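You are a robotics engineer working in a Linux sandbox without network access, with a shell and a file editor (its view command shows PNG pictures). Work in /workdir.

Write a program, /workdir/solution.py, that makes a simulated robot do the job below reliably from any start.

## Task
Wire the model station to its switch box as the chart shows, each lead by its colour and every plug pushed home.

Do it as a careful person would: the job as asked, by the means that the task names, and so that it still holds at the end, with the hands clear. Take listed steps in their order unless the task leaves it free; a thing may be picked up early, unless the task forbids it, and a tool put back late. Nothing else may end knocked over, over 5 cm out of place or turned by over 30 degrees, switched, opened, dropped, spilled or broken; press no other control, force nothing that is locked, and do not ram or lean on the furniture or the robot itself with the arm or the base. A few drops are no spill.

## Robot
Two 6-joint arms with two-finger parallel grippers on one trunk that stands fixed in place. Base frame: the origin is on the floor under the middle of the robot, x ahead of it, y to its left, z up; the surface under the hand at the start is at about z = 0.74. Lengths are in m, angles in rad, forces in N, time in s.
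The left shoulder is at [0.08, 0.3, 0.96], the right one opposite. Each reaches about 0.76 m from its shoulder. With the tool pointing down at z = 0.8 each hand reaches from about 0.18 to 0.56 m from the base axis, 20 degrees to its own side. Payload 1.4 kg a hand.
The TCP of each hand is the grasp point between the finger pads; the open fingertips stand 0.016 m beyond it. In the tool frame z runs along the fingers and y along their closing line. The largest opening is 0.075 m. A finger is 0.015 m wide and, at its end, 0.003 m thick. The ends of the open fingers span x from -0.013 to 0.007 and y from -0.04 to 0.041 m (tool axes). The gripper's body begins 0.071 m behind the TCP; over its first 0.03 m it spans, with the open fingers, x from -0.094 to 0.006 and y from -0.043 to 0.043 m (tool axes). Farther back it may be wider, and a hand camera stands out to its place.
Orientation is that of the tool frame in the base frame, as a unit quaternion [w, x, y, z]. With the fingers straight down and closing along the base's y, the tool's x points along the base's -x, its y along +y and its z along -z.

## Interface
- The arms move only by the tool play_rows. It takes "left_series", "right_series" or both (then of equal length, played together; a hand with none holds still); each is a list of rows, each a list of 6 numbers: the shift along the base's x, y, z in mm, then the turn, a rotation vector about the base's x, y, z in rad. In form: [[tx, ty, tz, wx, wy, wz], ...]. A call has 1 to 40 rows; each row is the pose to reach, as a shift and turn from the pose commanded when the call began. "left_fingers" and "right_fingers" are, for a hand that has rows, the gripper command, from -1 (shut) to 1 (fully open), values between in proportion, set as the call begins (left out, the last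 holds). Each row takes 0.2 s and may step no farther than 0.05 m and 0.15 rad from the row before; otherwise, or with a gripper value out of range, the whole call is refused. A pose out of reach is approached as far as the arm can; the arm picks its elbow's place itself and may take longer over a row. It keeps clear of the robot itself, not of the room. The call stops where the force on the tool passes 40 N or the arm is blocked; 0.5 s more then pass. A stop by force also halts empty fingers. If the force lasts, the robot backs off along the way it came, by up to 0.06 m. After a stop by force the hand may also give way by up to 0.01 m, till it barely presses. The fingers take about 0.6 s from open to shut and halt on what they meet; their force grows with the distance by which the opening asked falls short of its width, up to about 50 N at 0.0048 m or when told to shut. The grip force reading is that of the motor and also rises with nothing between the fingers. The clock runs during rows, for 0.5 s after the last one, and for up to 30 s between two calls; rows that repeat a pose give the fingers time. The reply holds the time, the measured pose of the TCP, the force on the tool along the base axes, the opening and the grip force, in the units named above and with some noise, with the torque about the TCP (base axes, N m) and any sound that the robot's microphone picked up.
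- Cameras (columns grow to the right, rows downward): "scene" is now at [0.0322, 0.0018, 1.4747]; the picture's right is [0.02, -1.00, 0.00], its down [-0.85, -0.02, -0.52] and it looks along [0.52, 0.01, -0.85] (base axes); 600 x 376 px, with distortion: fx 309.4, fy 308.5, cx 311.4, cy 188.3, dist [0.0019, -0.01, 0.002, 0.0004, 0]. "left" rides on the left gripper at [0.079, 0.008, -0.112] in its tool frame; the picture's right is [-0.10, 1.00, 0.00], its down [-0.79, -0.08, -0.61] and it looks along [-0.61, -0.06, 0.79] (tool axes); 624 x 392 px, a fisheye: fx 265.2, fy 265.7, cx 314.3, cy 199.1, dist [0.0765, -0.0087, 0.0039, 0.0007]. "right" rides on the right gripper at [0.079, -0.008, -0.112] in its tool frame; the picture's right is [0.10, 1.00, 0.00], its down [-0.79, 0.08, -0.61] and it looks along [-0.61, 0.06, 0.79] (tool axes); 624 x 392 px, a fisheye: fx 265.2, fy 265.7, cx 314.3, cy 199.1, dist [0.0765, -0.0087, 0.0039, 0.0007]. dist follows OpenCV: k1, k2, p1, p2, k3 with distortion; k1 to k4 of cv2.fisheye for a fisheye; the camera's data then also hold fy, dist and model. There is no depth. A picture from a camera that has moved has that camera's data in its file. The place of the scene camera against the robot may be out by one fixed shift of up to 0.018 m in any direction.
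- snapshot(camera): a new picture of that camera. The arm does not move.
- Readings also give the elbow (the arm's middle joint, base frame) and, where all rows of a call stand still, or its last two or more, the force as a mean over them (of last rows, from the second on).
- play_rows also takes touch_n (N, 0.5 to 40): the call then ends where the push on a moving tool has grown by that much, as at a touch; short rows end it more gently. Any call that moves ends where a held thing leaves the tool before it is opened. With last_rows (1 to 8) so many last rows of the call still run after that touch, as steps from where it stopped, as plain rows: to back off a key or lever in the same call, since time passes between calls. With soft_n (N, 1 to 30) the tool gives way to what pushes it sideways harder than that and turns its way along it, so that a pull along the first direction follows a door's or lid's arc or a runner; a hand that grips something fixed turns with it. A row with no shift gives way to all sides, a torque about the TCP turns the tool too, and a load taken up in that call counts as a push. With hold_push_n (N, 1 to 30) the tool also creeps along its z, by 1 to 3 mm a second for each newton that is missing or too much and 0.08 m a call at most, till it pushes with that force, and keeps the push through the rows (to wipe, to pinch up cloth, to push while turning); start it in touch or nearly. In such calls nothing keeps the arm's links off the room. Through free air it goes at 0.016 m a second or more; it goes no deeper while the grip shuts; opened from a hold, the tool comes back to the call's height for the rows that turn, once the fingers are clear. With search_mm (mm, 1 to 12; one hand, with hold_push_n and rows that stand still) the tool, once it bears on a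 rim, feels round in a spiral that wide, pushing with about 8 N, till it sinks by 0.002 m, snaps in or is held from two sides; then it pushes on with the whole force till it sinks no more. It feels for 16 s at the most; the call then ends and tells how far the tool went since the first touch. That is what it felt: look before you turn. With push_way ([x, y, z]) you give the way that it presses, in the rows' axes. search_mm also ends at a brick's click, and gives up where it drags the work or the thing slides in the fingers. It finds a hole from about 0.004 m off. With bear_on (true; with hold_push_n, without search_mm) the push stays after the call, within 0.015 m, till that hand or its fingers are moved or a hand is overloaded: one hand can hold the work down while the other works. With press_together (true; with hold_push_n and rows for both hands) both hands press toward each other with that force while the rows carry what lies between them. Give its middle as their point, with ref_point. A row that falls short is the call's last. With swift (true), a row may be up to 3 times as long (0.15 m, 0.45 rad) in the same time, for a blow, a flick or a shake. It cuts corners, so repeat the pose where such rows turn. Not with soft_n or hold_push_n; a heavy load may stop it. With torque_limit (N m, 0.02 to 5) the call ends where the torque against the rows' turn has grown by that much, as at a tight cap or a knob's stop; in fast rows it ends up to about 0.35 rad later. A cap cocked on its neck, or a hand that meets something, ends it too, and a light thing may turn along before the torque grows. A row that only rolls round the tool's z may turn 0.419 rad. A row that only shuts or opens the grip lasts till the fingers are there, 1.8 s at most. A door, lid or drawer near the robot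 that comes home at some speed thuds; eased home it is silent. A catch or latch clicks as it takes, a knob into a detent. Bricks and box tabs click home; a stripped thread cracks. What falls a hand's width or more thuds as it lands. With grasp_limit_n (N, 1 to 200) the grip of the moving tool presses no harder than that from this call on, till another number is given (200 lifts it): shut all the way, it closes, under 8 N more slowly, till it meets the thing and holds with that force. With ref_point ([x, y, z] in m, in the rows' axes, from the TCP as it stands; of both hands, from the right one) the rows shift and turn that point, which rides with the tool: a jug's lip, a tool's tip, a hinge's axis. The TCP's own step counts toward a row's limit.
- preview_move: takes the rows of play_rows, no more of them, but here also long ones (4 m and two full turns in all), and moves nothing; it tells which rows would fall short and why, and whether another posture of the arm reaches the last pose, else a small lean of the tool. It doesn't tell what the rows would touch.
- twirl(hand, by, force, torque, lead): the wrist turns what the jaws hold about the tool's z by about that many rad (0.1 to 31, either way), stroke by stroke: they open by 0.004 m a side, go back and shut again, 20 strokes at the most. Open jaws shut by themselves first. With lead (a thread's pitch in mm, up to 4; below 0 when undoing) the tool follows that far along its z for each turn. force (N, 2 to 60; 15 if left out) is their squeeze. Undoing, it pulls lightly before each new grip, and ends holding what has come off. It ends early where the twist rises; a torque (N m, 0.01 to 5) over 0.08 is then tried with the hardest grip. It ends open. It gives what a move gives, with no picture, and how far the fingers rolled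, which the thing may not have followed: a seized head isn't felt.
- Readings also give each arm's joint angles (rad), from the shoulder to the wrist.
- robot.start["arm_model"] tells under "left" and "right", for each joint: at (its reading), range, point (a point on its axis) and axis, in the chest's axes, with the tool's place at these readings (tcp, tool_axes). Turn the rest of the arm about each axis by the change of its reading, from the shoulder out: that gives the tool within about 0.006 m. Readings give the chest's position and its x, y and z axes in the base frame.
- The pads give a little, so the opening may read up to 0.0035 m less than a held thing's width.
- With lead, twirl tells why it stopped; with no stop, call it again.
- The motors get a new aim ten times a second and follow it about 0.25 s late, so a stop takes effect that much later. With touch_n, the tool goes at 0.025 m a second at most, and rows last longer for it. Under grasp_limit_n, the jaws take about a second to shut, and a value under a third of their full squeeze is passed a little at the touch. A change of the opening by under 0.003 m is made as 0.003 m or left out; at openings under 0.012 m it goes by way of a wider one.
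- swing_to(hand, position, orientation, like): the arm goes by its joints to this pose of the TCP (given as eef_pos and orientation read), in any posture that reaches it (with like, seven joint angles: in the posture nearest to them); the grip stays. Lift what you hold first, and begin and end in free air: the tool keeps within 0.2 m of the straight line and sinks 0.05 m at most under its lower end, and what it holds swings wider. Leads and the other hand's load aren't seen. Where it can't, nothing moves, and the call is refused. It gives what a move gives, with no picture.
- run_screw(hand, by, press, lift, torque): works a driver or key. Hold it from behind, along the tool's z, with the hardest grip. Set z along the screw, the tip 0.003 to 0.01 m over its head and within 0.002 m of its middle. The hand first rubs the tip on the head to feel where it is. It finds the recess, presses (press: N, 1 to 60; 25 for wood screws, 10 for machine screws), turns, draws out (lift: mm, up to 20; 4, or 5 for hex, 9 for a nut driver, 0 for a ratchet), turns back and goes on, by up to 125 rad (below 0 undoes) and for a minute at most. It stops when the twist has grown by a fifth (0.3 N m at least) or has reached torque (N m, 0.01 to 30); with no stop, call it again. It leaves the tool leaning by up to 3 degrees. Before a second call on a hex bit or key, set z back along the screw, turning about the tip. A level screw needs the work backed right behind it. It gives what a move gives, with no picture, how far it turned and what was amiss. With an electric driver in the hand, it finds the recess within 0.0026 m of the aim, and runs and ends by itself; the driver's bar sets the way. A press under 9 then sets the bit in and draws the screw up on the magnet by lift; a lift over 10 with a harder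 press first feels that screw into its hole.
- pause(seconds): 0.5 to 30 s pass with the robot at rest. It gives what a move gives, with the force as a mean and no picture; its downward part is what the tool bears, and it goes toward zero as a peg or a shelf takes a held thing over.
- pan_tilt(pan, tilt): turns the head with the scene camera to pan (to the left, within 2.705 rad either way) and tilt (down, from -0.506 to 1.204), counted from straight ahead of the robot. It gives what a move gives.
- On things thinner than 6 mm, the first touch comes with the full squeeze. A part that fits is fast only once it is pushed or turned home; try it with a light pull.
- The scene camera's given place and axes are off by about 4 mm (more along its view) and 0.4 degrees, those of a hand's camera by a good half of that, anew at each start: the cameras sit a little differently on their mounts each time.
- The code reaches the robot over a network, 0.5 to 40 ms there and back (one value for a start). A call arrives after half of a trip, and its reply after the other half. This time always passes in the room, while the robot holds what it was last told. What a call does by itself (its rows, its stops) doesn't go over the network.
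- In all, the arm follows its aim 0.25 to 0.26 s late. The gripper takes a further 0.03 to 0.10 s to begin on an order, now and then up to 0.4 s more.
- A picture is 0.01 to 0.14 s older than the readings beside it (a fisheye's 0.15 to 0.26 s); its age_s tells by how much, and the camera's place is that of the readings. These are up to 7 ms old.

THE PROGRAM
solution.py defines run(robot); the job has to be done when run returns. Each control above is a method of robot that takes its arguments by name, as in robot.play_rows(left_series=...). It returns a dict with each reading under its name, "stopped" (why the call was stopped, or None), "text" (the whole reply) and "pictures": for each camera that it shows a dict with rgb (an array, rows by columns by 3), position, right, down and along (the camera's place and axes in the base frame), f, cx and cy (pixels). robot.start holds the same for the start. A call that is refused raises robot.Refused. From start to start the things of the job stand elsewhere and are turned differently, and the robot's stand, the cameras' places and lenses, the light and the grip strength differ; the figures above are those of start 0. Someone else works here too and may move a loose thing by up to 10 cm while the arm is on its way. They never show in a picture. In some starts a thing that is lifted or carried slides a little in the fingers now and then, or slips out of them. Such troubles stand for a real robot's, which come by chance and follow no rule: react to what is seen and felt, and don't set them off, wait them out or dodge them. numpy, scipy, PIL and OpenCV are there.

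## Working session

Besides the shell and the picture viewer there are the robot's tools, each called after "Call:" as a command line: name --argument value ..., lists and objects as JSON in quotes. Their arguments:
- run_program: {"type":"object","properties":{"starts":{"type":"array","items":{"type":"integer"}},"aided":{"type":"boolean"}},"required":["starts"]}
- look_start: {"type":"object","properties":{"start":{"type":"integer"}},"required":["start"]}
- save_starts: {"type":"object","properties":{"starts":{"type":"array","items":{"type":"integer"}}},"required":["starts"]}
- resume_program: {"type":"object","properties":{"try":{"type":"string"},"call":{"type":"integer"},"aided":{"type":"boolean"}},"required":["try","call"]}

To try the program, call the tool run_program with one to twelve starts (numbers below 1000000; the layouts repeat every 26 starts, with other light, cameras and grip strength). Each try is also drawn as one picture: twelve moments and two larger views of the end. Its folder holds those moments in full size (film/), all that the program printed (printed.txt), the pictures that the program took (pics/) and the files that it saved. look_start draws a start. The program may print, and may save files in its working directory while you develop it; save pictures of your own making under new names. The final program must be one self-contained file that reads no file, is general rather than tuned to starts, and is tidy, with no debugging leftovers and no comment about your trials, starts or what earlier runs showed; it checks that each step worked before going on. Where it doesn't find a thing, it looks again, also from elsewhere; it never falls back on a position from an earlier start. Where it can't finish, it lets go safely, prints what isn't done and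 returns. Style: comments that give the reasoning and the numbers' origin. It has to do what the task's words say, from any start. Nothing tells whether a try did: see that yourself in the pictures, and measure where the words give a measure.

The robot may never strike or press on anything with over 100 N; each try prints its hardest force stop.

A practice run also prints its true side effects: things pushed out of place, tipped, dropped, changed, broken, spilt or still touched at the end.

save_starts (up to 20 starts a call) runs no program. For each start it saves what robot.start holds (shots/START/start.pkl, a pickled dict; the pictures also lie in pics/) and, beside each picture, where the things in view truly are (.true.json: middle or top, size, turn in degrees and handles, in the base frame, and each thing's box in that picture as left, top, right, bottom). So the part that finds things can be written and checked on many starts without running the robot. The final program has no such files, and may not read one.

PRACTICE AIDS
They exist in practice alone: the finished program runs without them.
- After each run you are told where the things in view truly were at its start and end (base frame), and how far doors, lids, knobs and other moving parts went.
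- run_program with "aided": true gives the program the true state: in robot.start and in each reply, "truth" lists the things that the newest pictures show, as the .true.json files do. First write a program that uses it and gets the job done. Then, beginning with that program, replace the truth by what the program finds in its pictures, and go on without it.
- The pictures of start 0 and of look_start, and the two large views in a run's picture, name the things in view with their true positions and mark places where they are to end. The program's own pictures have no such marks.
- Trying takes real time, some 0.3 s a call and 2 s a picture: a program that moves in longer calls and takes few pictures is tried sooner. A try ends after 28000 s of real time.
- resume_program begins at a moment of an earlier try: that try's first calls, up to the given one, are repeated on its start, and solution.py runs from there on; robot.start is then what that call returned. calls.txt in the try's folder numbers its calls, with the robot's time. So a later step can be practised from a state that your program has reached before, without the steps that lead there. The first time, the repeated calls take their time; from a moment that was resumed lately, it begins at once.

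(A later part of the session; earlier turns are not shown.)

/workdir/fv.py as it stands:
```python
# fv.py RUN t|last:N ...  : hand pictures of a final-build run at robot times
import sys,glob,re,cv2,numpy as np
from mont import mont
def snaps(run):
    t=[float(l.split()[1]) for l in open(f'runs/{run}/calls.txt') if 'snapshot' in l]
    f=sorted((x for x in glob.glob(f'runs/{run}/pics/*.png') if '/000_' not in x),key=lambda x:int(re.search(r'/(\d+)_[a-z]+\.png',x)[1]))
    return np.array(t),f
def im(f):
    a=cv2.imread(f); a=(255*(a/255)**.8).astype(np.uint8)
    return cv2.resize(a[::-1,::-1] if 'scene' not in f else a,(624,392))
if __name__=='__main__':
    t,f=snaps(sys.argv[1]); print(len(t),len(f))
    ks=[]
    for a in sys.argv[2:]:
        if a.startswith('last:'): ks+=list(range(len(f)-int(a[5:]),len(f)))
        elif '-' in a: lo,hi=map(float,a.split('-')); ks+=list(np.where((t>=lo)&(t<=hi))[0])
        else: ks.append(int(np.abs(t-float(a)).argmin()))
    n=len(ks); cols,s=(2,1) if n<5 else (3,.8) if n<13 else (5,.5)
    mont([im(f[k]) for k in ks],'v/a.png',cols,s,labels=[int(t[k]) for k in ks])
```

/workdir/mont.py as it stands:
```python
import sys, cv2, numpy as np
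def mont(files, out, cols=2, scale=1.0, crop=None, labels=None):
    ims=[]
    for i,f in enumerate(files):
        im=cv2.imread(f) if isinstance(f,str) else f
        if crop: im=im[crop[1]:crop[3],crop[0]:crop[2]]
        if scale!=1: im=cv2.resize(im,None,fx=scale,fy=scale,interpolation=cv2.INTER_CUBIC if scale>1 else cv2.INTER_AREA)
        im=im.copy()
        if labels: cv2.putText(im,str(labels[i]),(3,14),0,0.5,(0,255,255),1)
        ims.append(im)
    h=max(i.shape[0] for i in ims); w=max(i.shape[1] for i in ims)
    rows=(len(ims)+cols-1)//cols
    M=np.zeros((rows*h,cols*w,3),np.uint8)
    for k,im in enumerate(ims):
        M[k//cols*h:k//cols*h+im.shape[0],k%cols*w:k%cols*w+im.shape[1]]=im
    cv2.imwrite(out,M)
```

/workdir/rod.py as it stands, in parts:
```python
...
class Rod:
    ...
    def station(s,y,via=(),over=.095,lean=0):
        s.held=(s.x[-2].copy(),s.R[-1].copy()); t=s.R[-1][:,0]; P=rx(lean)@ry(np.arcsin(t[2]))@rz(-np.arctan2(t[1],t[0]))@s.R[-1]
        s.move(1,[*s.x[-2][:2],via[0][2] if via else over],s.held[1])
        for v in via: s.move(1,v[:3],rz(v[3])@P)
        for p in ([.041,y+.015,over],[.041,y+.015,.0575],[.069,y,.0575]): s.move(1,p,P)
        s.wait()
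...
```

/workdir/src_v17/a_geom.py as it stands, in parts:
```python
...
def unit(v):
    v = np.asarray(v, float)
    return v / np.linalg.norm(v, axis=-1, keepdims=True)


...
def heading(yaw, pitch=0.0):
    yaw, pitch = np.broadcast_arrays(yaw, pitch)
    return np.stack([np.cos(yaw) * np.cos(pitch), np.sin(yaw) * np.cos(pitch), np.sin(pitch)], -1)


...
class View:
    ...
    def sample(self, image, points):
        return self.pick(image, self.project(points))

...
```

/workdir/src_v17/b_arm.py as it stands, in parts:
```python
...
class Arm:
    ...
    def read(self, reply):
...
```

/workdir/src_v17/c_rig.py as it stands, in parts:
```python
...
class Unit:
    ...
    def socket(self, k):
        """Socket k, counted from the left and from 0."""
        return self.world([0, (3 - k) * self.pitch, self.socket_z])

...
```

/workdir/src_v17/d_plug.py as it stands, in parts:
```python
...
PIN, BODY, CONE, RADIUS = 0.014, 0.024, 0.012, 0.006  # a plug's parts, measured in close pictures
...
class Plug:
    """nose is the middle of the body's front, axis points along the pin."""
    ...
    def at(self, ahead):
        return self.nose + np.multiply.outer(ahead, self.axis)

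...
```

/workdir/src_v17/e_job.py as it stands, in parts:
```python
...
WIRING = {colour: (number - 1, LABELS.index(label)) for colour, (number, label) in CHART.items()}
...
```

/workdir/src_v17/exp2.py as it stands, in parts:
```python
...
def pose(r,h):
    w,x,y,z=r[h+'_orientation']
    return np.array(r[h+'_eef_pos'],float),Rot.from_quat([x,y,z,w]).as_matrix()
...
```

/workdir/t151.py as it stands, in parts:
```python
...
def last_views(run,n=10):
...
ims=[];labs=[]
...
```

Call:
run_program --starts '[249,263,264,265,266,267,268,269,270,271,272,273]'

```text
start 249: the program ran to its end; ended at 1488 s after 1048 calls; force stops 0; side effects: none; picture: runs/054_start249/film.png
truly, at the start (base frame, m): red lead middle [0.265, 0.202, 0.743]; red plug middle [0.239, 0.113, 0.746], turned 170.0 degrees; red plug middle [0.279, 0.111, 0.746], turned 2.0 degrees; yellow lead middle [0.277, 0.267, 0.744]; yellow plug middle [0.314, 0.183, 0.746], turned 37.0 degrees; yellow plug middle [0.347, 0.207, 0.746], turned 37.0 degrees; green lead middle [0.393, 0.275, 0.743]; green plug middle [0.404, 0.184, 0.746], turned -168.0 degrees; green plug middle [0.442, 0.197, 0.746], turned -167.0 degrees; blue lead middle [0.466, 0.356, 0.743]; blue plug middle [0.503, 0.272, 0.746], turned 40.0 degrees; blue plug middle [0.535, 0.295, 0.746], turned 65.0 degrees; orange lead middle [0.229, -0.328, 0.743]; orange plug middle [0.251, -0.239, 0.746], turned -21.0 degrees; orange plug middle [0.287, -0.257, 0.746], turned -17.0 degrees; black lead middle [0.348, -0.454, 0.743]
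truly, at the end (base frame, m): red lead middle [0.347, 0.107, 0.768]; red plug middle [0.359, 0.076, 0.758], turned -92.0 degrees; red plug middle [0.464, 0.074, 0.798], turned 123.0 degrees; yellow lead middle [0.351, 0.105, 0.774]; yellow plug middle [0.464, 0.136, 0.798], turned 92.0 degrees; yellow plug middle [0.359, 0.034, 0.758], turned -97.0 degrees; green lead middle [0.375, -0.028, 0.778]; green plug middle [0.359, -0.008, 0.758], turned -93.0 degrees; green plug middle [0.464, -0.112, 0.798], turned -92.0 degrees; blue lead middle [0.342, 0.011, 0.766]; blue plug middle [0.359, -0.05, 0.758], turned 93.0 degrees; blue plug middle [0.464, 0.012, 0.798], turned 83.0 degrees; orange lead middle [0.344, -0.184, 0.771]; orange plug middle [0.464, -0.236, 0.798], turned -92.0 degrees; orange plug middle [0.359, -0.092, 0.758], turned -88.0 degrees; black lead middle [0.364, -0.127, 0.774]
black plug in switch box socket 6: the plug is not where it was
All plugs are home.

start 263: the program ran to its end; ended at 1453 s after 1059 calls; force stops 0; side effects: none; picture: runs/054_start263/film.png
truly, at the start (base frame, m): red lead middle [0.272, 0.216, 0.743]; red plug middle [0.29, 0.125, 0.746], turned -162.0 degrees; red plug middle [0.326, 0.141, 0.746], turned 30.0 degrees; yellow lead middle [0.309, 0.374, 0.743]; yellow plug middle [0.331, 0.284, 0.746], turned 30.0 degrees; yellow plug middle [0.367, 0.301, 0.746], turned -173.0 degrees; green lead middle [0.423, 0.266, 0.743]; green plug middle [0.414, 0.175, 0.746], turned 180.0 degrees; green plug middle [0.453, 0.179, 0.746], turned -180.0 degrees; blue lead middle [0.567, 0.356, 0.743]; blue plug middle [0.574, 0.264, 0.746], turned 20.0 degrees; blue plug middle [0.612,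 0.275, 0.746], turned 45.0 degrees; orange lead middle [0.295, -0.363, 0.743]; orange plug middle [0.271, -0.275, 0.746], turned 4.0 degrees; orange plug middle [0.311, -0.272, 0.746], turned 2.0 degrees; black lead middle [0.333, -0.365, 0.743]
truly, at the end (base frame, m): red lead middle [0.346, 0.106, 0.767]; red plug middle [0.359, 0.076, 0.758], turned -96.0 degrees; red plug middle [0.464, 0.074, 0.798], turned -92.0 degrees; yellow lead middle [0.339, 0.11, 0.767]; yellow plug middle [0.359, 0.034, 0.758], turned 94.0 degrees; yellow plug middle [0.464, 0.136, 0.798], turned 94.0 degrees; green lead middle [0.374, -0.027, 0.776]; green plug middle [0.359, -0.008, 0.758], turned -95.0 degrees; green plug middle [0.464, -0.112, 0.798], turned 88.0 degrees; blue lead middle [0.34, 0.009, 0.765]; blue plug middle [0.359, -0.05, 0.758], turned -91.0 degrees; blue plug middle [0.464, 0.012, 0.798], turned 90.0 degrees; orange lead middle [0.373, -0.153, 0.778]; orange plug middle [0.464, -0.236, 0.798], turned -90.0 degrees; orange plug middle [0.359, -0.092, 0.758], turned -90.0 degrees; black lead middle [0.363, -0.123, 0.77]
blue plug in switch box socket 4: out of reach
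All plugs are home.

start 264: the program ran to its end; ended at 1117 s after 814 calls; force stops 0; side effects: none; picture: runs/054_start264/film.png
truly, at the start (base frame, m): red lead middle [0.398, 0.241, 0.743]; red plug middle [0.345, 0.166, 0.746], turned 150.0 degrees; red plug middle [0.381, 0.15, 0.746], turned -15.0 degrees; yellow lead middle [0.319, 0.346, 0.743]; yellow plug middle [0.339, 0.255, 0.746], turned 29.0 degrees; yellow plug middle [0.373, 0.272, 0.746], turned -162.0 degrees; green lead middle [0.48, 0.35, 0.743]; green plug middle [0.476, 0.258, 0.746], turned -177.0 degrees; green plug middle [0.515, 0.265, 0.746], turned -176.0 degrees; blue lead middle [0.578, 0.38, 0.743]; blue plug middle [0.589, 0.289, 0.746], turned 23.0 degrees; blue plug middle [0.626, 0.302, 0.746], turned 47.0 degrees; orange lead middle [0.328, -0.325, 0.743]; orange plug middle [0.309, -0.235, 0.746], turned 7.0 degrees; orange plug middle [0.349, -0.235, 0.746], turned 7.0 degrees; black lead middle [0.435, -0.339, 0.743]
truly, at the end (base frame, m): red lead middle [0.397, 0.158, 0.769]; red plug middle [0.409, 0.126, 0.758], turned 94.0 degrees; red plug middle [0.514, 0.124, 0.798], turned 97.0 degrees; yellow lead middle [0.388, 0.157, 0.771]; yellow plug middle [0.409, 0.084, 0.758], turned 104.0 degrees; yellow plug middle [0.514, 0.186, 0.798], turned 95.0 degrees; green lead middle [0.426, 0.024, 0.777]; green plug middle [0.409, 0.042, 0.758], turned 132.0 degrees; green plug middle [0.514, -0.062, 0.798], turned -71.0 degrees; blue lead middle [0.392, 0.061, 0.765]; blue plug middle [0.409, 0.0, 0.758], turned 90.0 degrees; blue plug middle [0.514, 0.062, 0.798], turned 81.0 degrees; orange lead middle [0.395, -0.135, 0.766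]; orange plug middle [0.409, -0.042, 0.758], turned -88.0 degrees; orange plug middle [0.514, -0.186, 0.798], turned 90.0 degrees; black lead middle [0.415, -0.075, 0.771]
All plugs are home.

start 265: the program ran to its end; ended at 1311 s after 970 calls; force stops 0; side effects: none; picture: runs/054_start265/film.png
truly, at the start (base frame, m): red lead middle [0.271, 0.421, 0.743]; red plug middle [0.268, 0.329, 0.746], turned -175.0 degrees; red plug middle [0.308, 0.336, 0.746], turned 15.0 degrees; yellow lead middle [0.324, 0.351, 0.744]; yellow plug middle [0.303, 0.263, 0.746], turned -1.0 degrees; yellow plug middle [0.343, 0.261, 0.746], turned 154.0 degrees; green lead middle [0.411, 0.451, 0.743]; green plug middle [0.434, 0.362, 0.746], turned -160.0 degrees; green plug middle [0.469, 0.38, 0.746], turned -160.0 degrees; blue lead middle [0.563, 0.463, 0.743]; blue plug middle [0.548, 0.372, 0.746], turned 7.0 degrees; blue plug middle [0.588, 0.375, 0.746], turned 32.0 degrees; orange lead middle [0.261, -0.231, 0.743]; orange plug middle [0.266, -0.139, 0.746], turned -8.0 degrees; orange plug middle [0.304, -0.15, 0.746], turned -8.0 degrees; black lead middle [0.422, -0.35, 0.743]
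truly, at the end (base frame, m): red lead middle [0.357, 0.184, 0.771]; red plug middle [0.359, 0.176, 0.758], turned 68.0 degrees; red plug middle [0.464, 0.174, 0.798], turned 90.0 degrees; yellow lead middle [0.338, 0.208, 0.766]; yellow plug middle [0.359, 0.134, 0.758], turned -93.0 degrees; yellow plug middle [0.464, 0.236, 0.798], turned -93.0 degrees; green lead middle [0.376, 0.073, 0.777]; green plug middle [0.359, 0.092, 0.758], turned -100.0 degrees; green plug middle [0.464, -0.012, 0.798], turned 85.0 degrees; blue lead middle [0.34, 0.109, 0.765]; blue plug middle [0.359, 0.05, 0.758], turned -91.0 degrees; blue plug middle [0.464, 0.112, 0.798], turned -134.0 degrees; orange lead middle [0.345, -0.078, 0.767]; orange plug middle [0.464, -0.136, 0.798], turned 94.0 degrees; orange plug middle [0.359, 0.008, 0.758], turned -89.0 degrees; black lead middle [0.365, -0.026, 0.771]
purple plug in switch box socket 7: the plug lies out of this grip's reach
All plugs are home.

start 266: the program ran to its end; ended at 1207 s after 865 calls; force stops 0; side effects: none; picture: runs/054_start266/film.png
truly, at the start (base frame, m): red lead middle [0.227, 0.361, 0.743]; red plug middle [0.24, 0.269, 0.746], turned -166.0 degrees; red plug middle [0.278, 0.284, 0.746], turned 26.0 degrees; yellow lead middle [0.284, 0.27, 0.745]; yellow plug middle [0.241, 0.19, 0.746], turned -15.0 degrees; yellow plug middle [0.279, 0.178, 0.746], turned -6.0 degrees; green lead middle [0.382, 0.319, 0.743]; green plug middle [0.34, 0.238, 0.746], turned 158.0 degrees; green plug middle [0.378, 0.228, 0.746], turned 159.0 degrees; blue lead middle [0.5, 0.334, 0.743]; blue plug middle [0.486, 0.243, 0.746], turned 8.0 degrees; blue plug middle [0.526, 0.246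, 0.746], turned 32.0 degrees; orange lead middle [0.295, -0.299, 0.743]; orange plug middle [0.228, -0.272, 0.746], turned 30.0 degrees; orange plug middle [0.255, -0.193, 0.746], turned -159.0 degrees; black lead middle [0.351, -0.427, 0.743]
truly, at the end (base frame, m): red lead middle [0.349, 0.108, 0.763]; red plug middle [0.359, 0.076, 0.758], turned 95.0 degrees; red plug middle [0.464, 0.074, 0.798], turned 95.0 degrees; yellow lead middle [0.344, 0.115, 0.773]; yellow plug middle [0.464, 0.136, 0.798], turned 89.0 degrees; yellow plug middle [0.359, 0.034, 0.758], turned -94.0 degrees; green lead middle [0.35, -0.078, 0.777]; green plug middle [0.359, -0.008, 0.758], turned 96.0 degrees; green plug middle [0.464, -0.112, 0.798], turned 90.0 degrees; blue lead middle [0.34, 0.006, 0.779]; blue plug middle [0.464, 0.012, 0.798], turned 90.0 degrees; blue plug middle [0.359, -0.05, 0.758], turned 90.0 degrees; orange lead middle [0.345, -0.18, 0.778]; orange plug middle [0.464, -0.236, 0.798], turned 91.0 degrees; orange plug middle [0.359, -0.092, 0.758], turned 88.0 degrees; black lead middle [0.365, -0.125, 0.771]
All plugs are home.

start 267: the program ran to its end; ended at 1193 s after 864 calls; force stops 0; side effects: none; picture: runs/054_start267/film.png
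truly, at the start (base frame, m): red lead middle [0.366, 0.429, 0.743]; red plug middle [0.313, 0.353, 0.746], turned 151.0 degrees; red plug middle [0.351, 0.338, 0.746], turned -16.0 degrees; yellow lead middle [0.299, 0.31, 0.745]; yellow plug middle [0.335, 0.228, 0.746], turned 31.0 degrees; yellow plug middle [0.369, 0.248, 0.746], turned -158.0 degrees; green lead middle [0.443, 0.41, 0.743]; green plug middle [0.478, 0.325, 0.746], turned -152.0 degrees; green plug middle [0.511, 0.348, 0.746], turned -151.0 degrees; blue lead middle [0.644, 0.388, 0.743]; blue plug middle [0.597, 0.308, 0.746], turned -14.0 degrees; blue plug middle [0.635, 0.296, 0.746], turned 10.0 degrees; orange lead middle [0.282, -0.281, 0.743]; orange plug middle [0.275, -0.189, 0.746], turned 0.0 degrees; orange plug middle [0.314, -0.195, 0.746], turned 0.0 degrees; black lead middle [0.435, -0.34, 0.743]
truly, at the end (base frame, m): red lead middle [0.406, 0.167, 0.763]; red plug middle [0.409, 0.126, 0.758], turned 92.0 degrees; red plug middle [0.514, 0.124, 0.798], turned 90.0 degrees; yellow lead middle [0.387, 0.157, 0.77]; yellow plug middle [0.409, 0.084, 0.758], turned 90.0 degrees; yellow plug middle [0.514, 0.186, 0.798], turned 91.0 degrees; green lead middle [0.425, 0.022, 0.777]; green plug middle [0.409, 0.042, 0.758], turned 91.0 degrees; green plug middle [0.514, -0.062, 0.798], turned 53.0 degrees; blue lead middle [0.391, 0.057, 0.779]; blue plug middle [0.514, 0.062, 0.798], turned 89.0 degrees; blue plug middle [0.409, 0.0, 0.758], turned 90.0 degrees; orange lead middle [0.395, -0.135, 0.767]; orange plug middle [0.409, -0.042, 0.758], turned 87.0 degrees; orange plug middle [0.514, -0.186, 0.798], turned -85.0 degrees; black lead middle [0.413, -0.075, 0.77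]
blue plug in switch box socket 4: out of reach
All plugs are home.

start 268: the program ran to its end; ended at 1489 s after 1041 calls; force stops 2, the hardest at 46 N; side effects: none; picture: runs/054_start268/film.png
truly, at the start (base frame, m): red lead middle [0.2, 0.232, 0.743]; red plug middle [0.195, 0.14, 0.746], turned -177.0 degrees; red plug middle [0.235, 0.146, 0.746], turned 15.0 degrees; yellow lead middle [0.243, 0.305, 0.743]; yellow plug middle [0.242, 0.213, 0.746], turned 16.0 degrees; yellow plug middle [0.281, 0.221, 0.746], turned 174.0 degrees; green lead middle [0.366, 0.272, 0.743]; green plug middle [0.321, 0.191, 0.746], turned 157.0 degrees; green plug middle [0.36, 0.18, 0.746], turned 157.0 degrees; blue lead middle [0.515, 0.352, 0.743]; blue plug middle [0.496, 0.262, 0.746], turned 5.0 degrees; blue plug middle [0.536, 0.262, 0.746], turned 29.0 degrees; orange lead middle [0.195, -0.408, 0.743]; orange plug middle [0.177, -0.318, 0.746], turned 6.0 degrees; orange plug middle [0.217, -0.319, 0.746], turned 6.0 degrees; black lead middle [0.312, -0.469, 0.743]
truly, at the end (base frame, m): red lead middle [0.317, 0.116, 0.761]; red plug middle [0.414, 0.074, 0.798], turned 90.0 degrees; red plug middle [0.309, 0.076, 0.758], turned 92.0 degrees; yellow lead middle [0.29, 0.107, 0.774]; yellow plug middle [0.414, 0.136, 0.798], turned 89.0 degrees; yellow plug middle [0.309, 0.034, 0.758], turned -100.0 degrees; green lead middle [0.323, -0.026, 0.778]; green plug middle [0.309, -0.008, 0.758], turned -174.0 degrees; green plug middle [0.414, -0.112, 0.798], turned -91.0 degrees; blue lead middle [0.289, 0.006, 0.777]; blue plug middle [0.414, 0.012, 0.798], turned 90.0 degrees; blue plug middle [0.309, -0.05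, 0.758], turned -92.0 degrees; orange lead middle [0.294, -0.18, 0.775]; orange plug middle [0.414, -0.236, 0.798], turned 91.0 degrees; orange plug middle [0.309, -0.092, 0.758], turned -88.0 degrees; black lead middle [0.313, -0.124, 0.771]
green plug in station socket CLOCK: the fingers do not hold the plug by its body (0.0 m)
green plug in station socket CLOCK: the fingers do not hold the plug by its body (0.0 m)
green plug in station socket CLOCK: the fingers do not hold the plug by its body (0.0095 m)
green plug in station socket CLOCK: the arm was stopped
All plugs are home.

start 269: the program ran to its end; ended at 1561 s after 1148 calls; force stops 2, the hardest at 40 N; side effects: none; picture: runs/054_start269/film.png
truly, at the start (base frame, m): red lead middle [0.341, 0.455, 0.743]; red plug middle [0.286, 0.381, 0.746], turned 150.0 degrees; red plug middle [0.322, 0.364, 0.746], turned -18.0 degrees; yellow lead middle [0.278, 0.347, 0.743]; yellow plug middle [0.23, 0.268, 0.746], turned -15.0 degrees; yellow plug middle [0.268, 0.255, 0.746], turned 143.0 degrees; green lead middle [0.447, 0.328, 0.743]; green plug middle [0.408, 0.245, 0.746], turned 161.0 degrees; green plug middle [0.447, 0.236, 0.746], turned 161.0 degrees; blue lead middle [0.644, 0.406, 0.743]; blue plug middle [0.588, 0.332, 0.746], turned -20.0 degrees; blue plug middle [0.625, 0.315, 0.746], turned 4.0 degrees; orange lead middle [0.273, -0.296, 0.743]; orange plug middle [0.265, -0.205, 0.746], turned 0.0 degrees; orange plug middle [0.305, -0.21, 0.746], turned 0.0 degrees; black lead middle [0.363, -0.423, 0.743]
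truly, at the end (base frame, m): red lead middle [0.35, 0.154, 0.786]; red plug middle [0.359, 0.126, 0.758], turned 91.0 degrees; red plug middle [0.464, 0.124, 0.798], turned 91.0 degrees; yellow lead middle [0.342, 0.151, 0.782]; yellow plug middle [0.464, 0.186, 0.798], turned 87.0 degrees; yellow plug middle [0.359, 0.084, 0.758], turned 92.0 degrees; green lead middle [0.375, 0.023, 0.777]; green plug middle [0.359, 0.042, 0.758], turned 92.0 degrees; green plug middle [0.464, -0.062, 0.798], turned 92.0 degrees; blue lead middle [0.341, 0.059, 0.763]; blue plug middle [0.359, 0.0, 0.758], turned 91.0 degrees; blue plug middle [0.464, 0.062, 0.798], turned -87.0 degrees; orange lead middle [0.344, -0.134, 0.766]; orange plug middle [0.359, -0.042, 0.758], turned -84.0 degrees; orange plug middle [0.464, -0.186, 0.798], turned -94.0 degrees; black lead middle [0.364, -0.075, 0.771]
blue plug in switch box socket 4: the arm was stopped
All plugs are home.

start 270: the program ran to its end; ended at 1167 s after 866 calls; force stops 0; side effects: none; picture: runs/054_start270/film.png
truly, at the start (base frame, m): red lead middle [0.3, 0.518, 0.743]; red plug middle [0.283, 0.427, 0.746], turned 176.0 degrees; red plug middle [0.323, 0.428, 0.746], turned 8.0 degrees; yellow lead middle [0.457, 0.514, 0.743]; yellow plug middle [0.402, 0.44, 0.746], turned -20.0 degrees; yellow plug middle [0.438, 0.424, 0.746], turned 137.0 degrees; green lead middle [0.533, 0.493, 0.743]; green plug middle [0.488, 0.413, 0.746], turned 156.0 degrees; green plug middle [0.526, 0.402, 0.746], turned 157.0 degrees; blue plug middle [0.672, 0.405, 0.746], turned 7.0 degrees; blue plug middle [0.711, 0.407, 0.746], turned 32.0 degrees; orange lead middle [0.419, -0.385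, 0.743]; orange plug middle [0.397, -0.296, 0.746], turned 3.0 degrees; orange plug middle [0.438, -0.295, 0.746], turned -145.0 degrees; black lead middle [0.437, -0.306, 0.747]; black plug middle [0.415, -0.22, 0.746], turned 165.0 degrees
truly, at the end (base frame, m): red lead middle [0.401, 0.259, 0.779]; red plug middle [0.409, 0.226, 0.758], turned -92.0 degrees; red plug middle [0.514, 0.224, 0.798], turned 93.0 degrees; yellow lead middle [0.388, 0.256, 0.775]; yellow plug middle [0.409, 0.184, 0.758], turned 92.0 degrees; yellow plug middle [0.514, 0.286, 0.798], turned 91.0 degrees; green lead middle [0.425, 0.122, 0.776]; green plug middle [0.409, 0.142, 0.758], turned -97.0 degrees; green plug middle [0.514, 0.038, 0.798], turned 95.0 degrees; blue lead middle [0.391, 0.158, 0.764]; blue plug middle [0.409, 0.1, 0.758], turned 90.0 degrees; blue plug middle [0.514, 0.162, 0.798], turned 93.0 degrees; orange lead middle [0.395, -0.035, 0.764]; orange plug middle [0.409, 0.058, 0.758], turned 88.0 degrees; orange plug middle [0.514, -0.086, 0.798], turned 56.0 degrees; black lead middle [0.431, 0.019, 0.776]
All plugs are home.

start 271: the program ran to its end; ended at 1215 s after 882 calls; force stops 0; side effects: none; picture: runs/054_start271/film.png
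truly, at the start (base frame, m): red lead middle [0.382, 0.308, 0.743]; red plug middle [0.386, 0.216, 0.746], turned -171.0 degrees; red plug middle [0.424, 0.226, 0.746], turned 21.0 degrees; yellow lead middle [0.416, 0.441, 0.743]; yellow plug middle [0.405, 0.349, 0.746], turned 10.0 degrees; yellow plug middle [0.444, 0.353, 0.746], turned 167.0 degrees; green lead middle [0.504, 0.35, 0.743]; green plug middle [0.477, 0.262, 0.746], turned 169.0 degrees; green plug middle [0.517, 0.259, 0.746], turned 169.0 degrees; blue lead middle [0.626, 0.408, 0.743]; blue plug middle [0.563, 0.341, 0.746], turned -27.0 degrees; blue plug middle [0.597, 0.32, 0.746], turned -3.0 degrees; orange lead middle [0.291, -0.408, 0.743]; orange plug middle [0.315, -0.32, 0.746], turned -19.0 degrees; orange plug middle [0.351, -0.339, 0.746], turned -18.0 degrees; black lead middle [0.358, -0.316, 0.743]
truly, at the end (base frame, m): red lead middle [0.402, 0.158, 0.784]; red plug middle [0.409, 0.126, 0.758], turned 94.0 degrees; red plug middle [0.514, 0.124, 0.798], turned 96.0 degrees; yellow lead middle [0.388, 0.154, 0.779]; yellow plug middle [0.409, 0.084, 0.758], turned 101.0 degrees; yellow plug middle [0.514, 0.186, 0.798], turned 96.0 degrees; green lead middle [0.425, 0.023, 0.777]; green plug middle [0.409, 0.042, 0.758], turned 104.0 degrees; green plug middle [0.514, -0.062, 0.798], turned 93.0 degrees; blue lead middle [0.394, 0.064, 0.765]; blue plug middle [0.409, 0.0, 0.758], turned -92.0 degrees; blue plug middle [0.514, 0.062, 0.798], turned 89.0 degrees; orange lead middle [0.394, -0.134, 0.767]; orange plug middle [0.409, -0.042, 0.758], turned 88.0 degrees; orange plug middle [0.514, -0.186, 0.798], turned 80.0 degrees; black lead middle [0.412, -0.074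, 0.77]
All plugs are home.

start 272: the program ran to its end; ended at 1434 s after 1065 calls; force stops 0; side effects: none; picture: runs/054_start272/film.png
truly, at the start (base frame, m): red lead middle [0.267, 0.261, 0.744]; red plug middle [0.225, 0.177, 0.746], turned 171.0 degrees; red plug middle [0.265, 0.171, 0.746], turned 0.0 degrees; yellow lead middle [0.29, 0.359, 0.743]; yellow plug middle [0.244, 0.279, 0.746], turned -11.0 degrees; yellow plug middle [0.282, 0.267, 0.746], turned 142.0 degrees; green lead middle [0.412, 0.338, 0.743]; green plug middle [0.354, 0.266, 0.746], turned 147.0 degrees; green plug middle [0.39, 0.249, 0.746], turned 148.0 degrees; blue lead middle [0.513, 0.394, 0.743]; blue plug middle [0.538, 0.305, 0.746], turned 32.0 degrees; blue plug middle [0.574, 0.324, 0.746], turned 57.0 degrees; orange lead middle [0.402, -0.313, 0.743]; orange plug middle [0.382, -0.223, 0.746], turned 9.0 degrees; orange plug middle [0.422, -0.223, 0.746], turned 10.0 degrees; black lead middle [0.333, -0.292, 0.743]
truly, at the end (base frame, m): red lead middle [0.355, 0.164, 0.763]; red plug middle [0.359, 0.126, 0.758], turned -91.0 degrees; red plug middle [0.464, 0.124, 0.798], turned 91.0 degrees; yellow lead middle [0.343, 0.163, 0.768]; yellow plug middle [0.464, 0.186, 0.798], turned 88.0 degrees; yellow plug middle [0.359, 0.084, 0.758], turned -93.0 degrees; green lead middle [0.351, -0.028, 0.776]; green plug middle [0.359, 0.042, 0.758], turned 93.0 degrees; green plug middle [0.464, -0.062, 0.798], turned 91.0 degrees; blue lead middle [0.344, 0.063, 0.771]; blue plug middle [0.464, 0.062, 0.798], turned 90.0 degrees; blue plug middle [0.359, 0.0, 0.758], turned 90.0 degrees; orange lead middle [0.346, -0.135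, 0.764]; orange plug middle [0.359, -0.042, 0.758], turned -83.0 degrees; orange plug middle [0.464, -0.186, 0.798], turned 83.0 degrees; black lead middle [0.354, -0.069, 0.772]
All plugs are home.

start 273: the program ran to its end; ended at 1150 s after 835 calls; force stops 0; side effects: none; picture: runs/054_start273/film.png
truly, at the start (base frame, m): red lead middle [0.356, 0.362, 0.749]; red plug middle [0.299, 0.292, 0.746], turned 146.0 degrees; red plug middle [0.333, 0.272, 0.746], turned 147.0 degrees; yellow lead middle [0.317, 0.452, 0.743]; yellow plug middle [0.354, 0.367, 0.746], turned 39.0 degrees; yellow plug middle [0.386, 0.391, 0.746], turned 137.0 degrees; green lead middle [0.439, 0.461, 0.743]; green plug middle [0.463, 0.372, 0.746], turned -159.0 degrees; green plug middle [0.498, 0.391, 0.746], turned -159.0 degrees; blue lead middle [0.696, 0.478, 0.743]; blue plug middle [0.675, 0.388, 0.746], turned 3.0 degrees; blue plug middle [0.715, 0.387, 0.746], turned 27.0 degrees; orange lead middle [0.27, -0.224, 0.743]; orange plug middle [0.292, -0.135, 0.746], turned -25.0 degrees; orange plug middle [0.328, -0.153, 0.746], turned -22.0 degrees; black lead middle [0.414, -0.303, 0.743]
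truly, at the end (base frame, m): red lead middle [0.395, 0.254, 0.764]; red plug middle [0.409, 0.226, 0.758], turned 91.0 degrees; red plug middle [0.514, 0.224, 0.798], turned 93.0 degrees; yellow lead middle [0.389, 0.259, 0.768]; yellow plug middle [0.409, 0.184, 0.758], turned 92.0 degrees; yellow plug middle [0.514, 0.286, 0.798], turned 91.0 degrees; green lead middle [0.425, 0.122, 0.777]; green plug middle [0.409, 0.142, 0.758], turned 91.0 degrees; green plug middle [0.514, 0.038, 0.798], turned 91.0 degrees; blue lead middle [0.391, 0.158, 0.765]; blue plug middle [0.409, 0.1, 0.758], turned 90.0 degrees; blue plug middle [0.514, 0.162, 0.798], turned -89.0 degrees; orange lead middle [0.395, -0.035, 0.766]; orange plug middle [0.409, 0.058, 0.758], turned -88.0 degrees; orange plug middle [0.514, -0.086, 0.798], turned 86.0 degrees; black lead middle [0.414, 0.025, 0.771]
All plugs are home.
```

Call:
save_starts --starts '[263,264,265,266,267,268,269,270,271,272,273]'

```text
shots/263: start.pkl, pics/000_scene.true.json, pics/000_right.true.json, pics/000_left.true.json
shots/264: start.pkl, pics/000_scene.true.json, pics/000_right.true.json, pics/000_left.true.json
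shots/265: start.pkl, pics/000_scene.true.json, pics/000_right.true.json, pics/000_left.true.json
shots/266: start.pkl, pics/000_scene.true.json, pics/000_right.true.json, pics/000_left.true.json
shots/267: start.pkl, pics/000_scene.true.json, pics/000_right.true.json, pics/000_left.true.json
shots/268: start.pkl, pics/000_scene.true.json, pics/000_right.true.json, pics/000_left.true.json
shots/269: start.pkl, pics/000_scene.true.json, pics/000_right.true.json, pics/000_left.true.json
shots/270: start.pkl, pics/000_scene.true.json, pics/000_right.true.json, pics/000_left.true.json
shots/271: start.pkl, pics/000_scene.true.json, pics/000_right.true.json, pics/000_left.true.json
shots/272: start.pkl, pics/000_scene.true.json, pics/000_right.true.json, pics/000_left.true.json
shots/273: start.pkl, pics/000_scene.true.json, pics/000_right.true.json, pics/000_left.true.json
```

```bash
cd /workdir; cat t151.py; time OMP_NUM_THREADS=1 python t151.py 054
```

```text
# black/purple plugs at the end, rectified side-on; cyan ticks = face and rear of the body when home
from fr import *
import re
def last_views(run,n=10):
    st=pickle.load(open(f'shots/{run.split("start")[1]}/start.pkl','rb'))
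    class R_: start=st
    arms=[Arm(R_,'left'),Arm(R_,'right')]; rig=Rig(arms); mount={}
    for a in arms:
        v=View(st['pictures'][a.side]); p,R=a.chain.pose(a.q); mount[a.side]=(R.T@(v.p-p),R.T@v.R)
    t,f=snaps(run); good={'left':0,'right':0}; learned=False; out=[]
    for k,x in enumerate(f):
        if learned and k<len(f)-n: continue
        d=json.load(open(x[:-3]+'json')); d['rgb']=cv2.imread(x)[...,::-1]; v=View(d); side=x.split('_')[-1][:-4]
        if side=='scene': rig.set(rig.locate(v)[0]); continue
        a=arms[side=='right']; mp,mR=mount[side]; R=v.R@mR.T; q=a.chain.solve(v.p-R@mp,R)
        if q is None or learned and v.p[2]<0.9: continue
        a.q=q; a.gap=0.075 if learned else 0.028; a.place(v)
        for fg in a.fingers(): v.cover(fg,2)
        v.free[int(.74*392):,125:499]=0
        ok=(rig.track(a,v) if good[side] else rig.lock(a,v,17 if k<8 else 12))
        if learned and ok: out.append(v)
        if ok and not learned:
            good[side]+=1; rig.gather(v)
            if good['right']==6: rig.learn(); learned=True
    return rig,out
ims=[];labs=[]
for d in sorted(glob.glob(f'runs/{sys.argv[1]}_start*')):
    run=d.split('/')[1]; rig,vs=last_views(run); row=[]
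    for c,e in (('black',0),('purple',0),('black',1),('purple',1)):
        o=rig.station if e else rig.box; h=Plug(o.socket(WIRING[c][e]),heading(o.pose[2]))
        ok=[v for v in vs if v.sees(h.at(np.linspace(-.04,.004,8))).all()] or vs
        v=max(ok,key=lambda v:np.linalg.norm(v.project(h.nose)-v.project(h.at(-BODY))))
        s=unit(np.cross(v.p-h.middle,h.axis))
        P=h.at(np.arange(0.012,-0.045,-0.0003))[:,None]+np.arange(0.018,-0.018,-0.0003)[:,None]*s
        im=np.ascontiguousarray((255*(v.sample(v.rgb.astype(np.float32),P)[...,::-1]/255).clip(0,1)**.65).astype(np.uint8))
        for x in (0,-BODY):
            r=int(round((0.012-x)/0.0003)); im[r,:34]=im[r,-34:]=(255,255,0)
        row.append(im)
    ims.append(np.hstack(row)); labs.append(run[9:])
mont(ims,'v/a.png',3,1,labels=labs)
real	1m16.136s
user	1m15.576s
sys	0m0.480s
```

View /workdir/v/a.png

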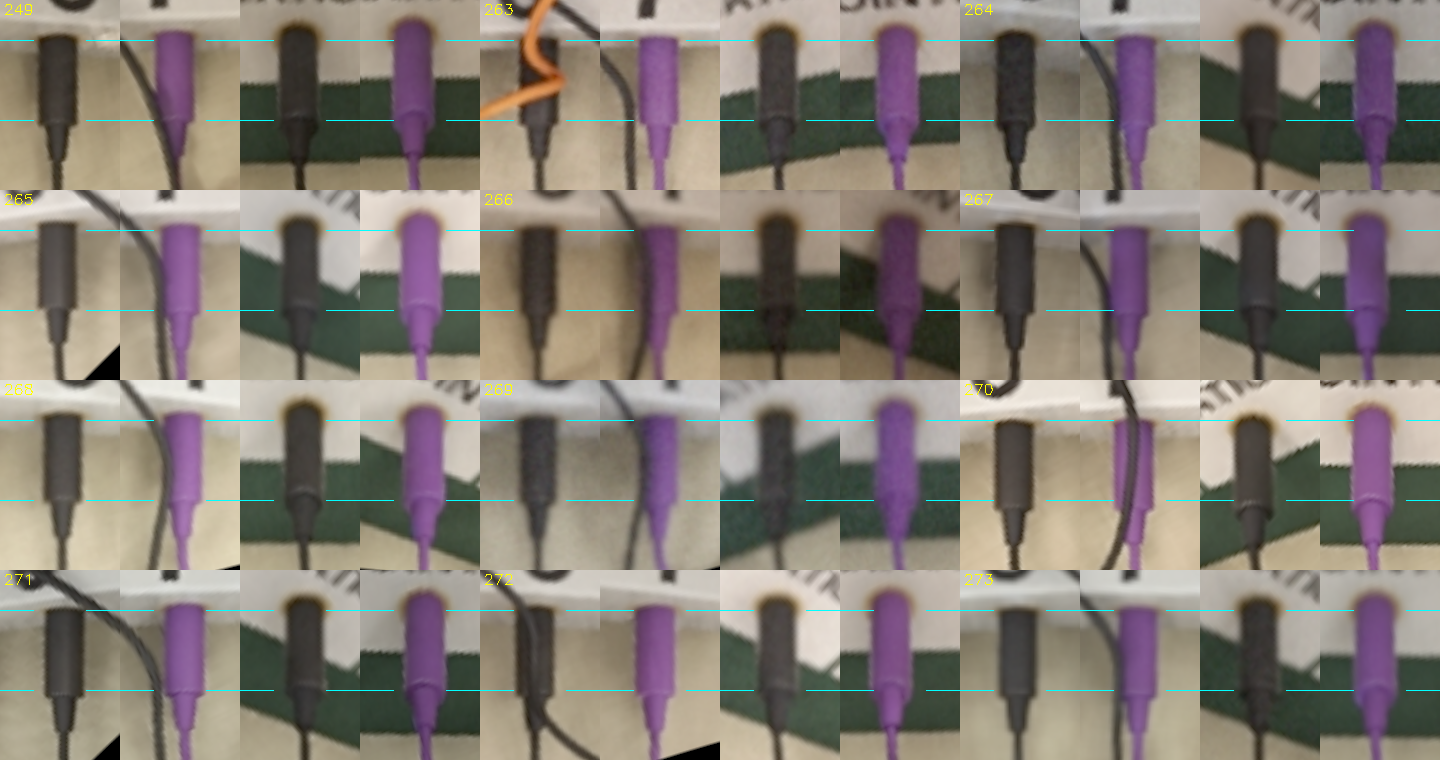

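```bash
cd /workdir && cat > t157.py <<'EOF'
import sys
src=open('t151.py').read().split('ims=[];labs=[]')[0]; exec(src)
rig,vs=last_views(sys.argv[1]); print(rig.box.pose,rig.station.pose); ims=[]
for v in vs:
    row=[]
    for c,e in (('orange',0),('black',0),('purple',0),('blue',1),('black',1),('purple',1)):
        o=rig.station if e else rig.box; h=Plug(o.socket(WIRING[c][e]),heading(o.pose[2]))
        s=unit(np.cross(v.p-h.middle,h.axis))
        P=h.at(np.arange(0.012,-0.045,-0.0003))[:,None]+np.arange(0.018,-0.018,-0.0003)[:,None]*s
        im=np.ascontiguousarray((255*(v.sample(v.rgb.astype(np.float32),P)[...,::-1]/255).clip(0,1)**.65).astype(np.uint8))
        for x in (0,-BODY):
            r=int(round((0.012-x)/0.0003)); im[r,:34]=im[r,-34:]=(255,255,0)
        row.append(im)
    ims.append(np.hstack(row))
mont(ims,'v/a.png',2,1)
EOF
python t157.py 054_start270
```

```text
[ 0.4111  0.0971 -0.0157] [ 0.5165  0.0954 -0.0157]
```

View /workdir/v/a.png

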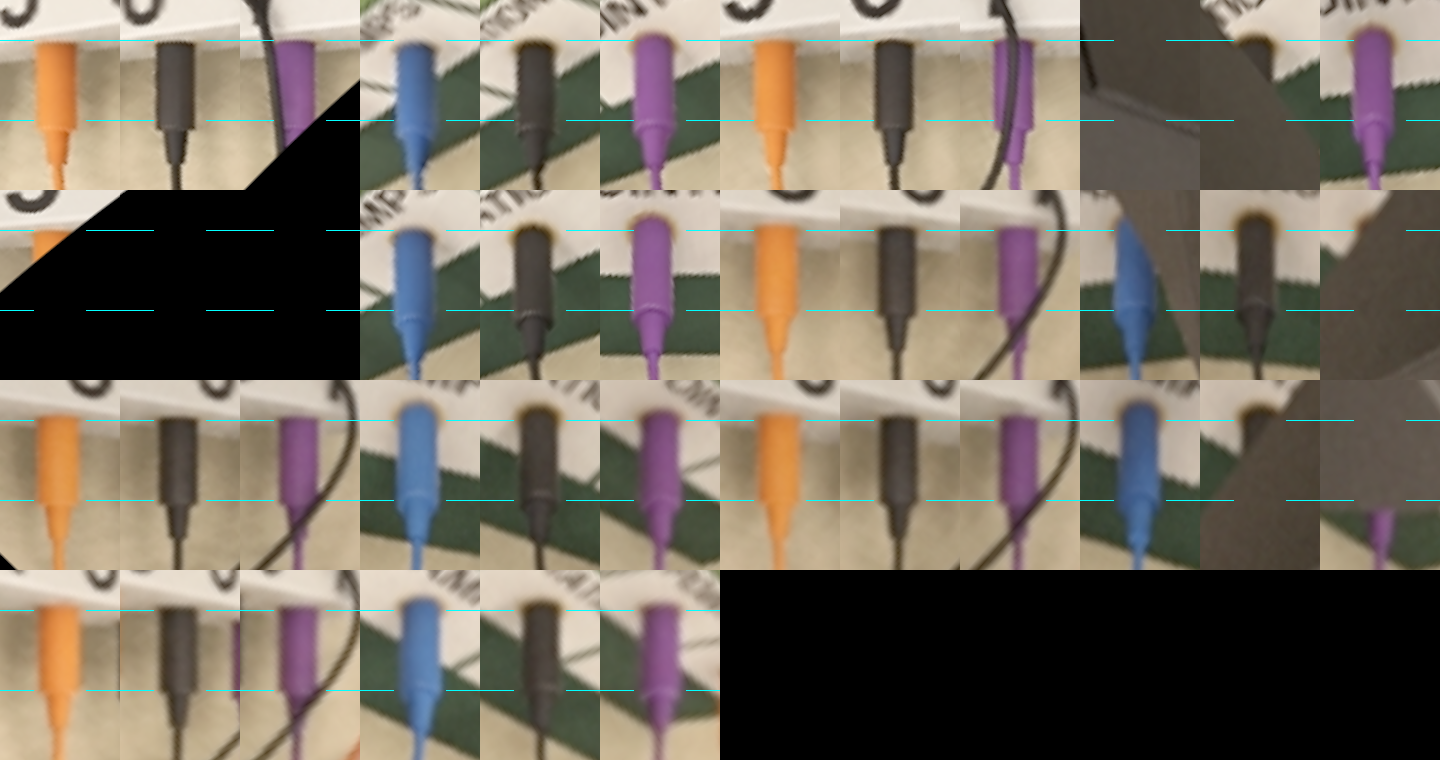

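```bash
cd /workdir && for s in 268 269; do echo $s; grep -B12 swing_to runs/054_start$s/calls.txt | awk '{printf "%s:%s%s ", $1,$2,substr($4,1,2)}'; echo; done
```

```text
268
163:247.9pl 164:248.8pl 165:249.7pl 166:250.7pl 167:252.8pl 168:254.6pl 169:256.3pl 170:261.9pl 171:264.6pl 172:266.6pl 173:268.1pl 174:271.6pl 175:272.4sw --: 849:1217.2pl 850:1217.9pl 851:1218.7pl 852:1219.8pl 853:1219.8sn 854:1220.9pl 855:1221.8pl 856:1222.8pl 857:1223.7pl 858:1225.7pl 859:1227.2pl 860:1231.6pl 861:1232.5sw 
269
396:526.5pl 397:527.5pl 398:529.6pl 399:531.3pl 400:533.0pl 401:534.7pl 402:539.2pl 403:544.6pl 404:547.7pl 405:549.4pl 406:550.7pl 407:554.1pl 408:554.9sw --: 1046:1396.2pl 1047:1397.7pl 1048:1399.2pl 1049:1403.8pl 1050:1405.5pl 1051:1410.0pl 1052:1411.9pl 1053:1412.8pl 1054:1413.7pl 1055:1416.4pl 1056:1417.8pl 1057:1421.5pl 1058:1422.4sw 
```

```bash
cd /workdir && python fv.py 054_start268 1195-1250
```

```text
142 142
```

View /workdir/v/a.png

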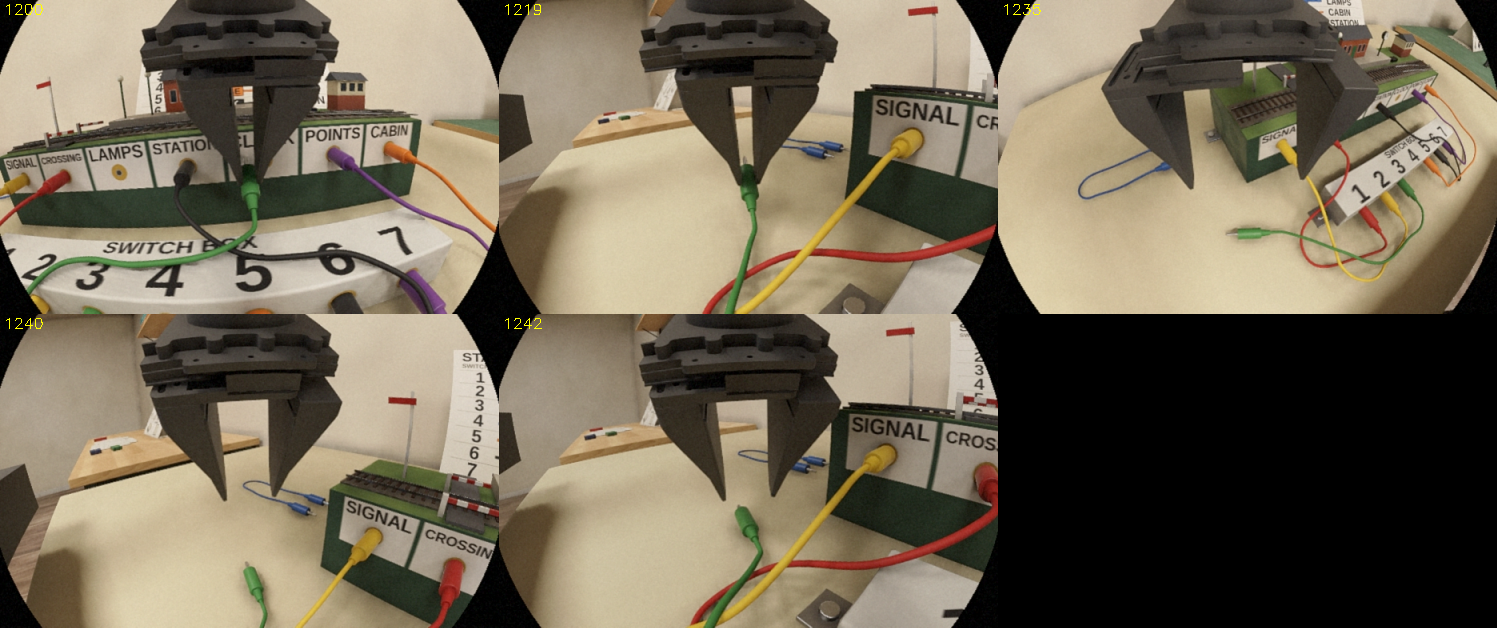

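```bash
cd /workdir && awk '$2>1180 && $2<1220' runs/054_start268/calls.txt | awk '{printf "%s:%s%s ", $1,$2,substr($4,1,2)}'; echo; awk '$2>1240 && $2<1300' runs/054_start268/calls.txt | awk '{printf "%s:%s%s ", $1,$2,substr($4,1,2)}'; python fv.py 054_start268 1090-1199
```

```text
814:1180.7pl 815:1182.6pl 816:1184.2pl 817:1185.0pl 818:1185.9pl 819:1186.8pl 820:1187.8pl 821:1188.7pl 822:1189.7pl 823:1190.6pl 824:1191.7pl 825:1192.7pl 826:1193.7pl 827:1194.8pl 828:1194.8sn 829:1195.9pl 830:1196.9pl 831:1197.8pl 832:1198.8pl 833:1200.7pl 834:1200.7sn 835:1202.8pl 836:1204.0pl 837:1204.9pl 838:1205.9pl 839:1207.0pl 840:1208.3pl 841:1209.2pl 842:1210.4pl 843:1211.5pl 844:1212.5pl 845:1213.4pl 846:1214.4pl 847:1215.3pl 848:1216.2pl 849:1217.2pl 850:1217.9pl 851:1218.7pl 852:1219.8pl 853:1219.8sn 
866:1241.9pl 867:1242.0sn 868:1243.0pl 869:1244.0pl 870:1245.1pl 871:1246.0pl 872:1247.0pl 873:1247.9pl 874:1249.3pl 875:1251.2pl 876:1252.8pl 877:1253.5pl 878:1254.3pl 879:1255.0pl 880:1256.0pl 881:1256.9pl 882:1257.9pl 883:1258.8pl 884:1259.8pl 885:1260.7pl 886:1261.6pl 887:1262.6pl 888:1263.5pl 889:1264.7pl 890:1264.7sn 891:1265.8pl 892:1266.8pl 893:1267.7pl 894:1268.7pl 895:1270.6pl 896:1270.6sn 897:1272.7pl 898:1273.9pl 899:1274.8pl 900:1275.8pl 901:1276.9pl 902:1276.9sn 903:1278.0pl 904:1279.0pl 905:1279.9pl 906:1280.9pl 907:1281.9pl 908:1283.8pl 909:1285.6pl 910:1287.3pl 911:1288.9pl 912:1294.2pl 913:1297.0pl 914:1298.9pl 142 142
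```

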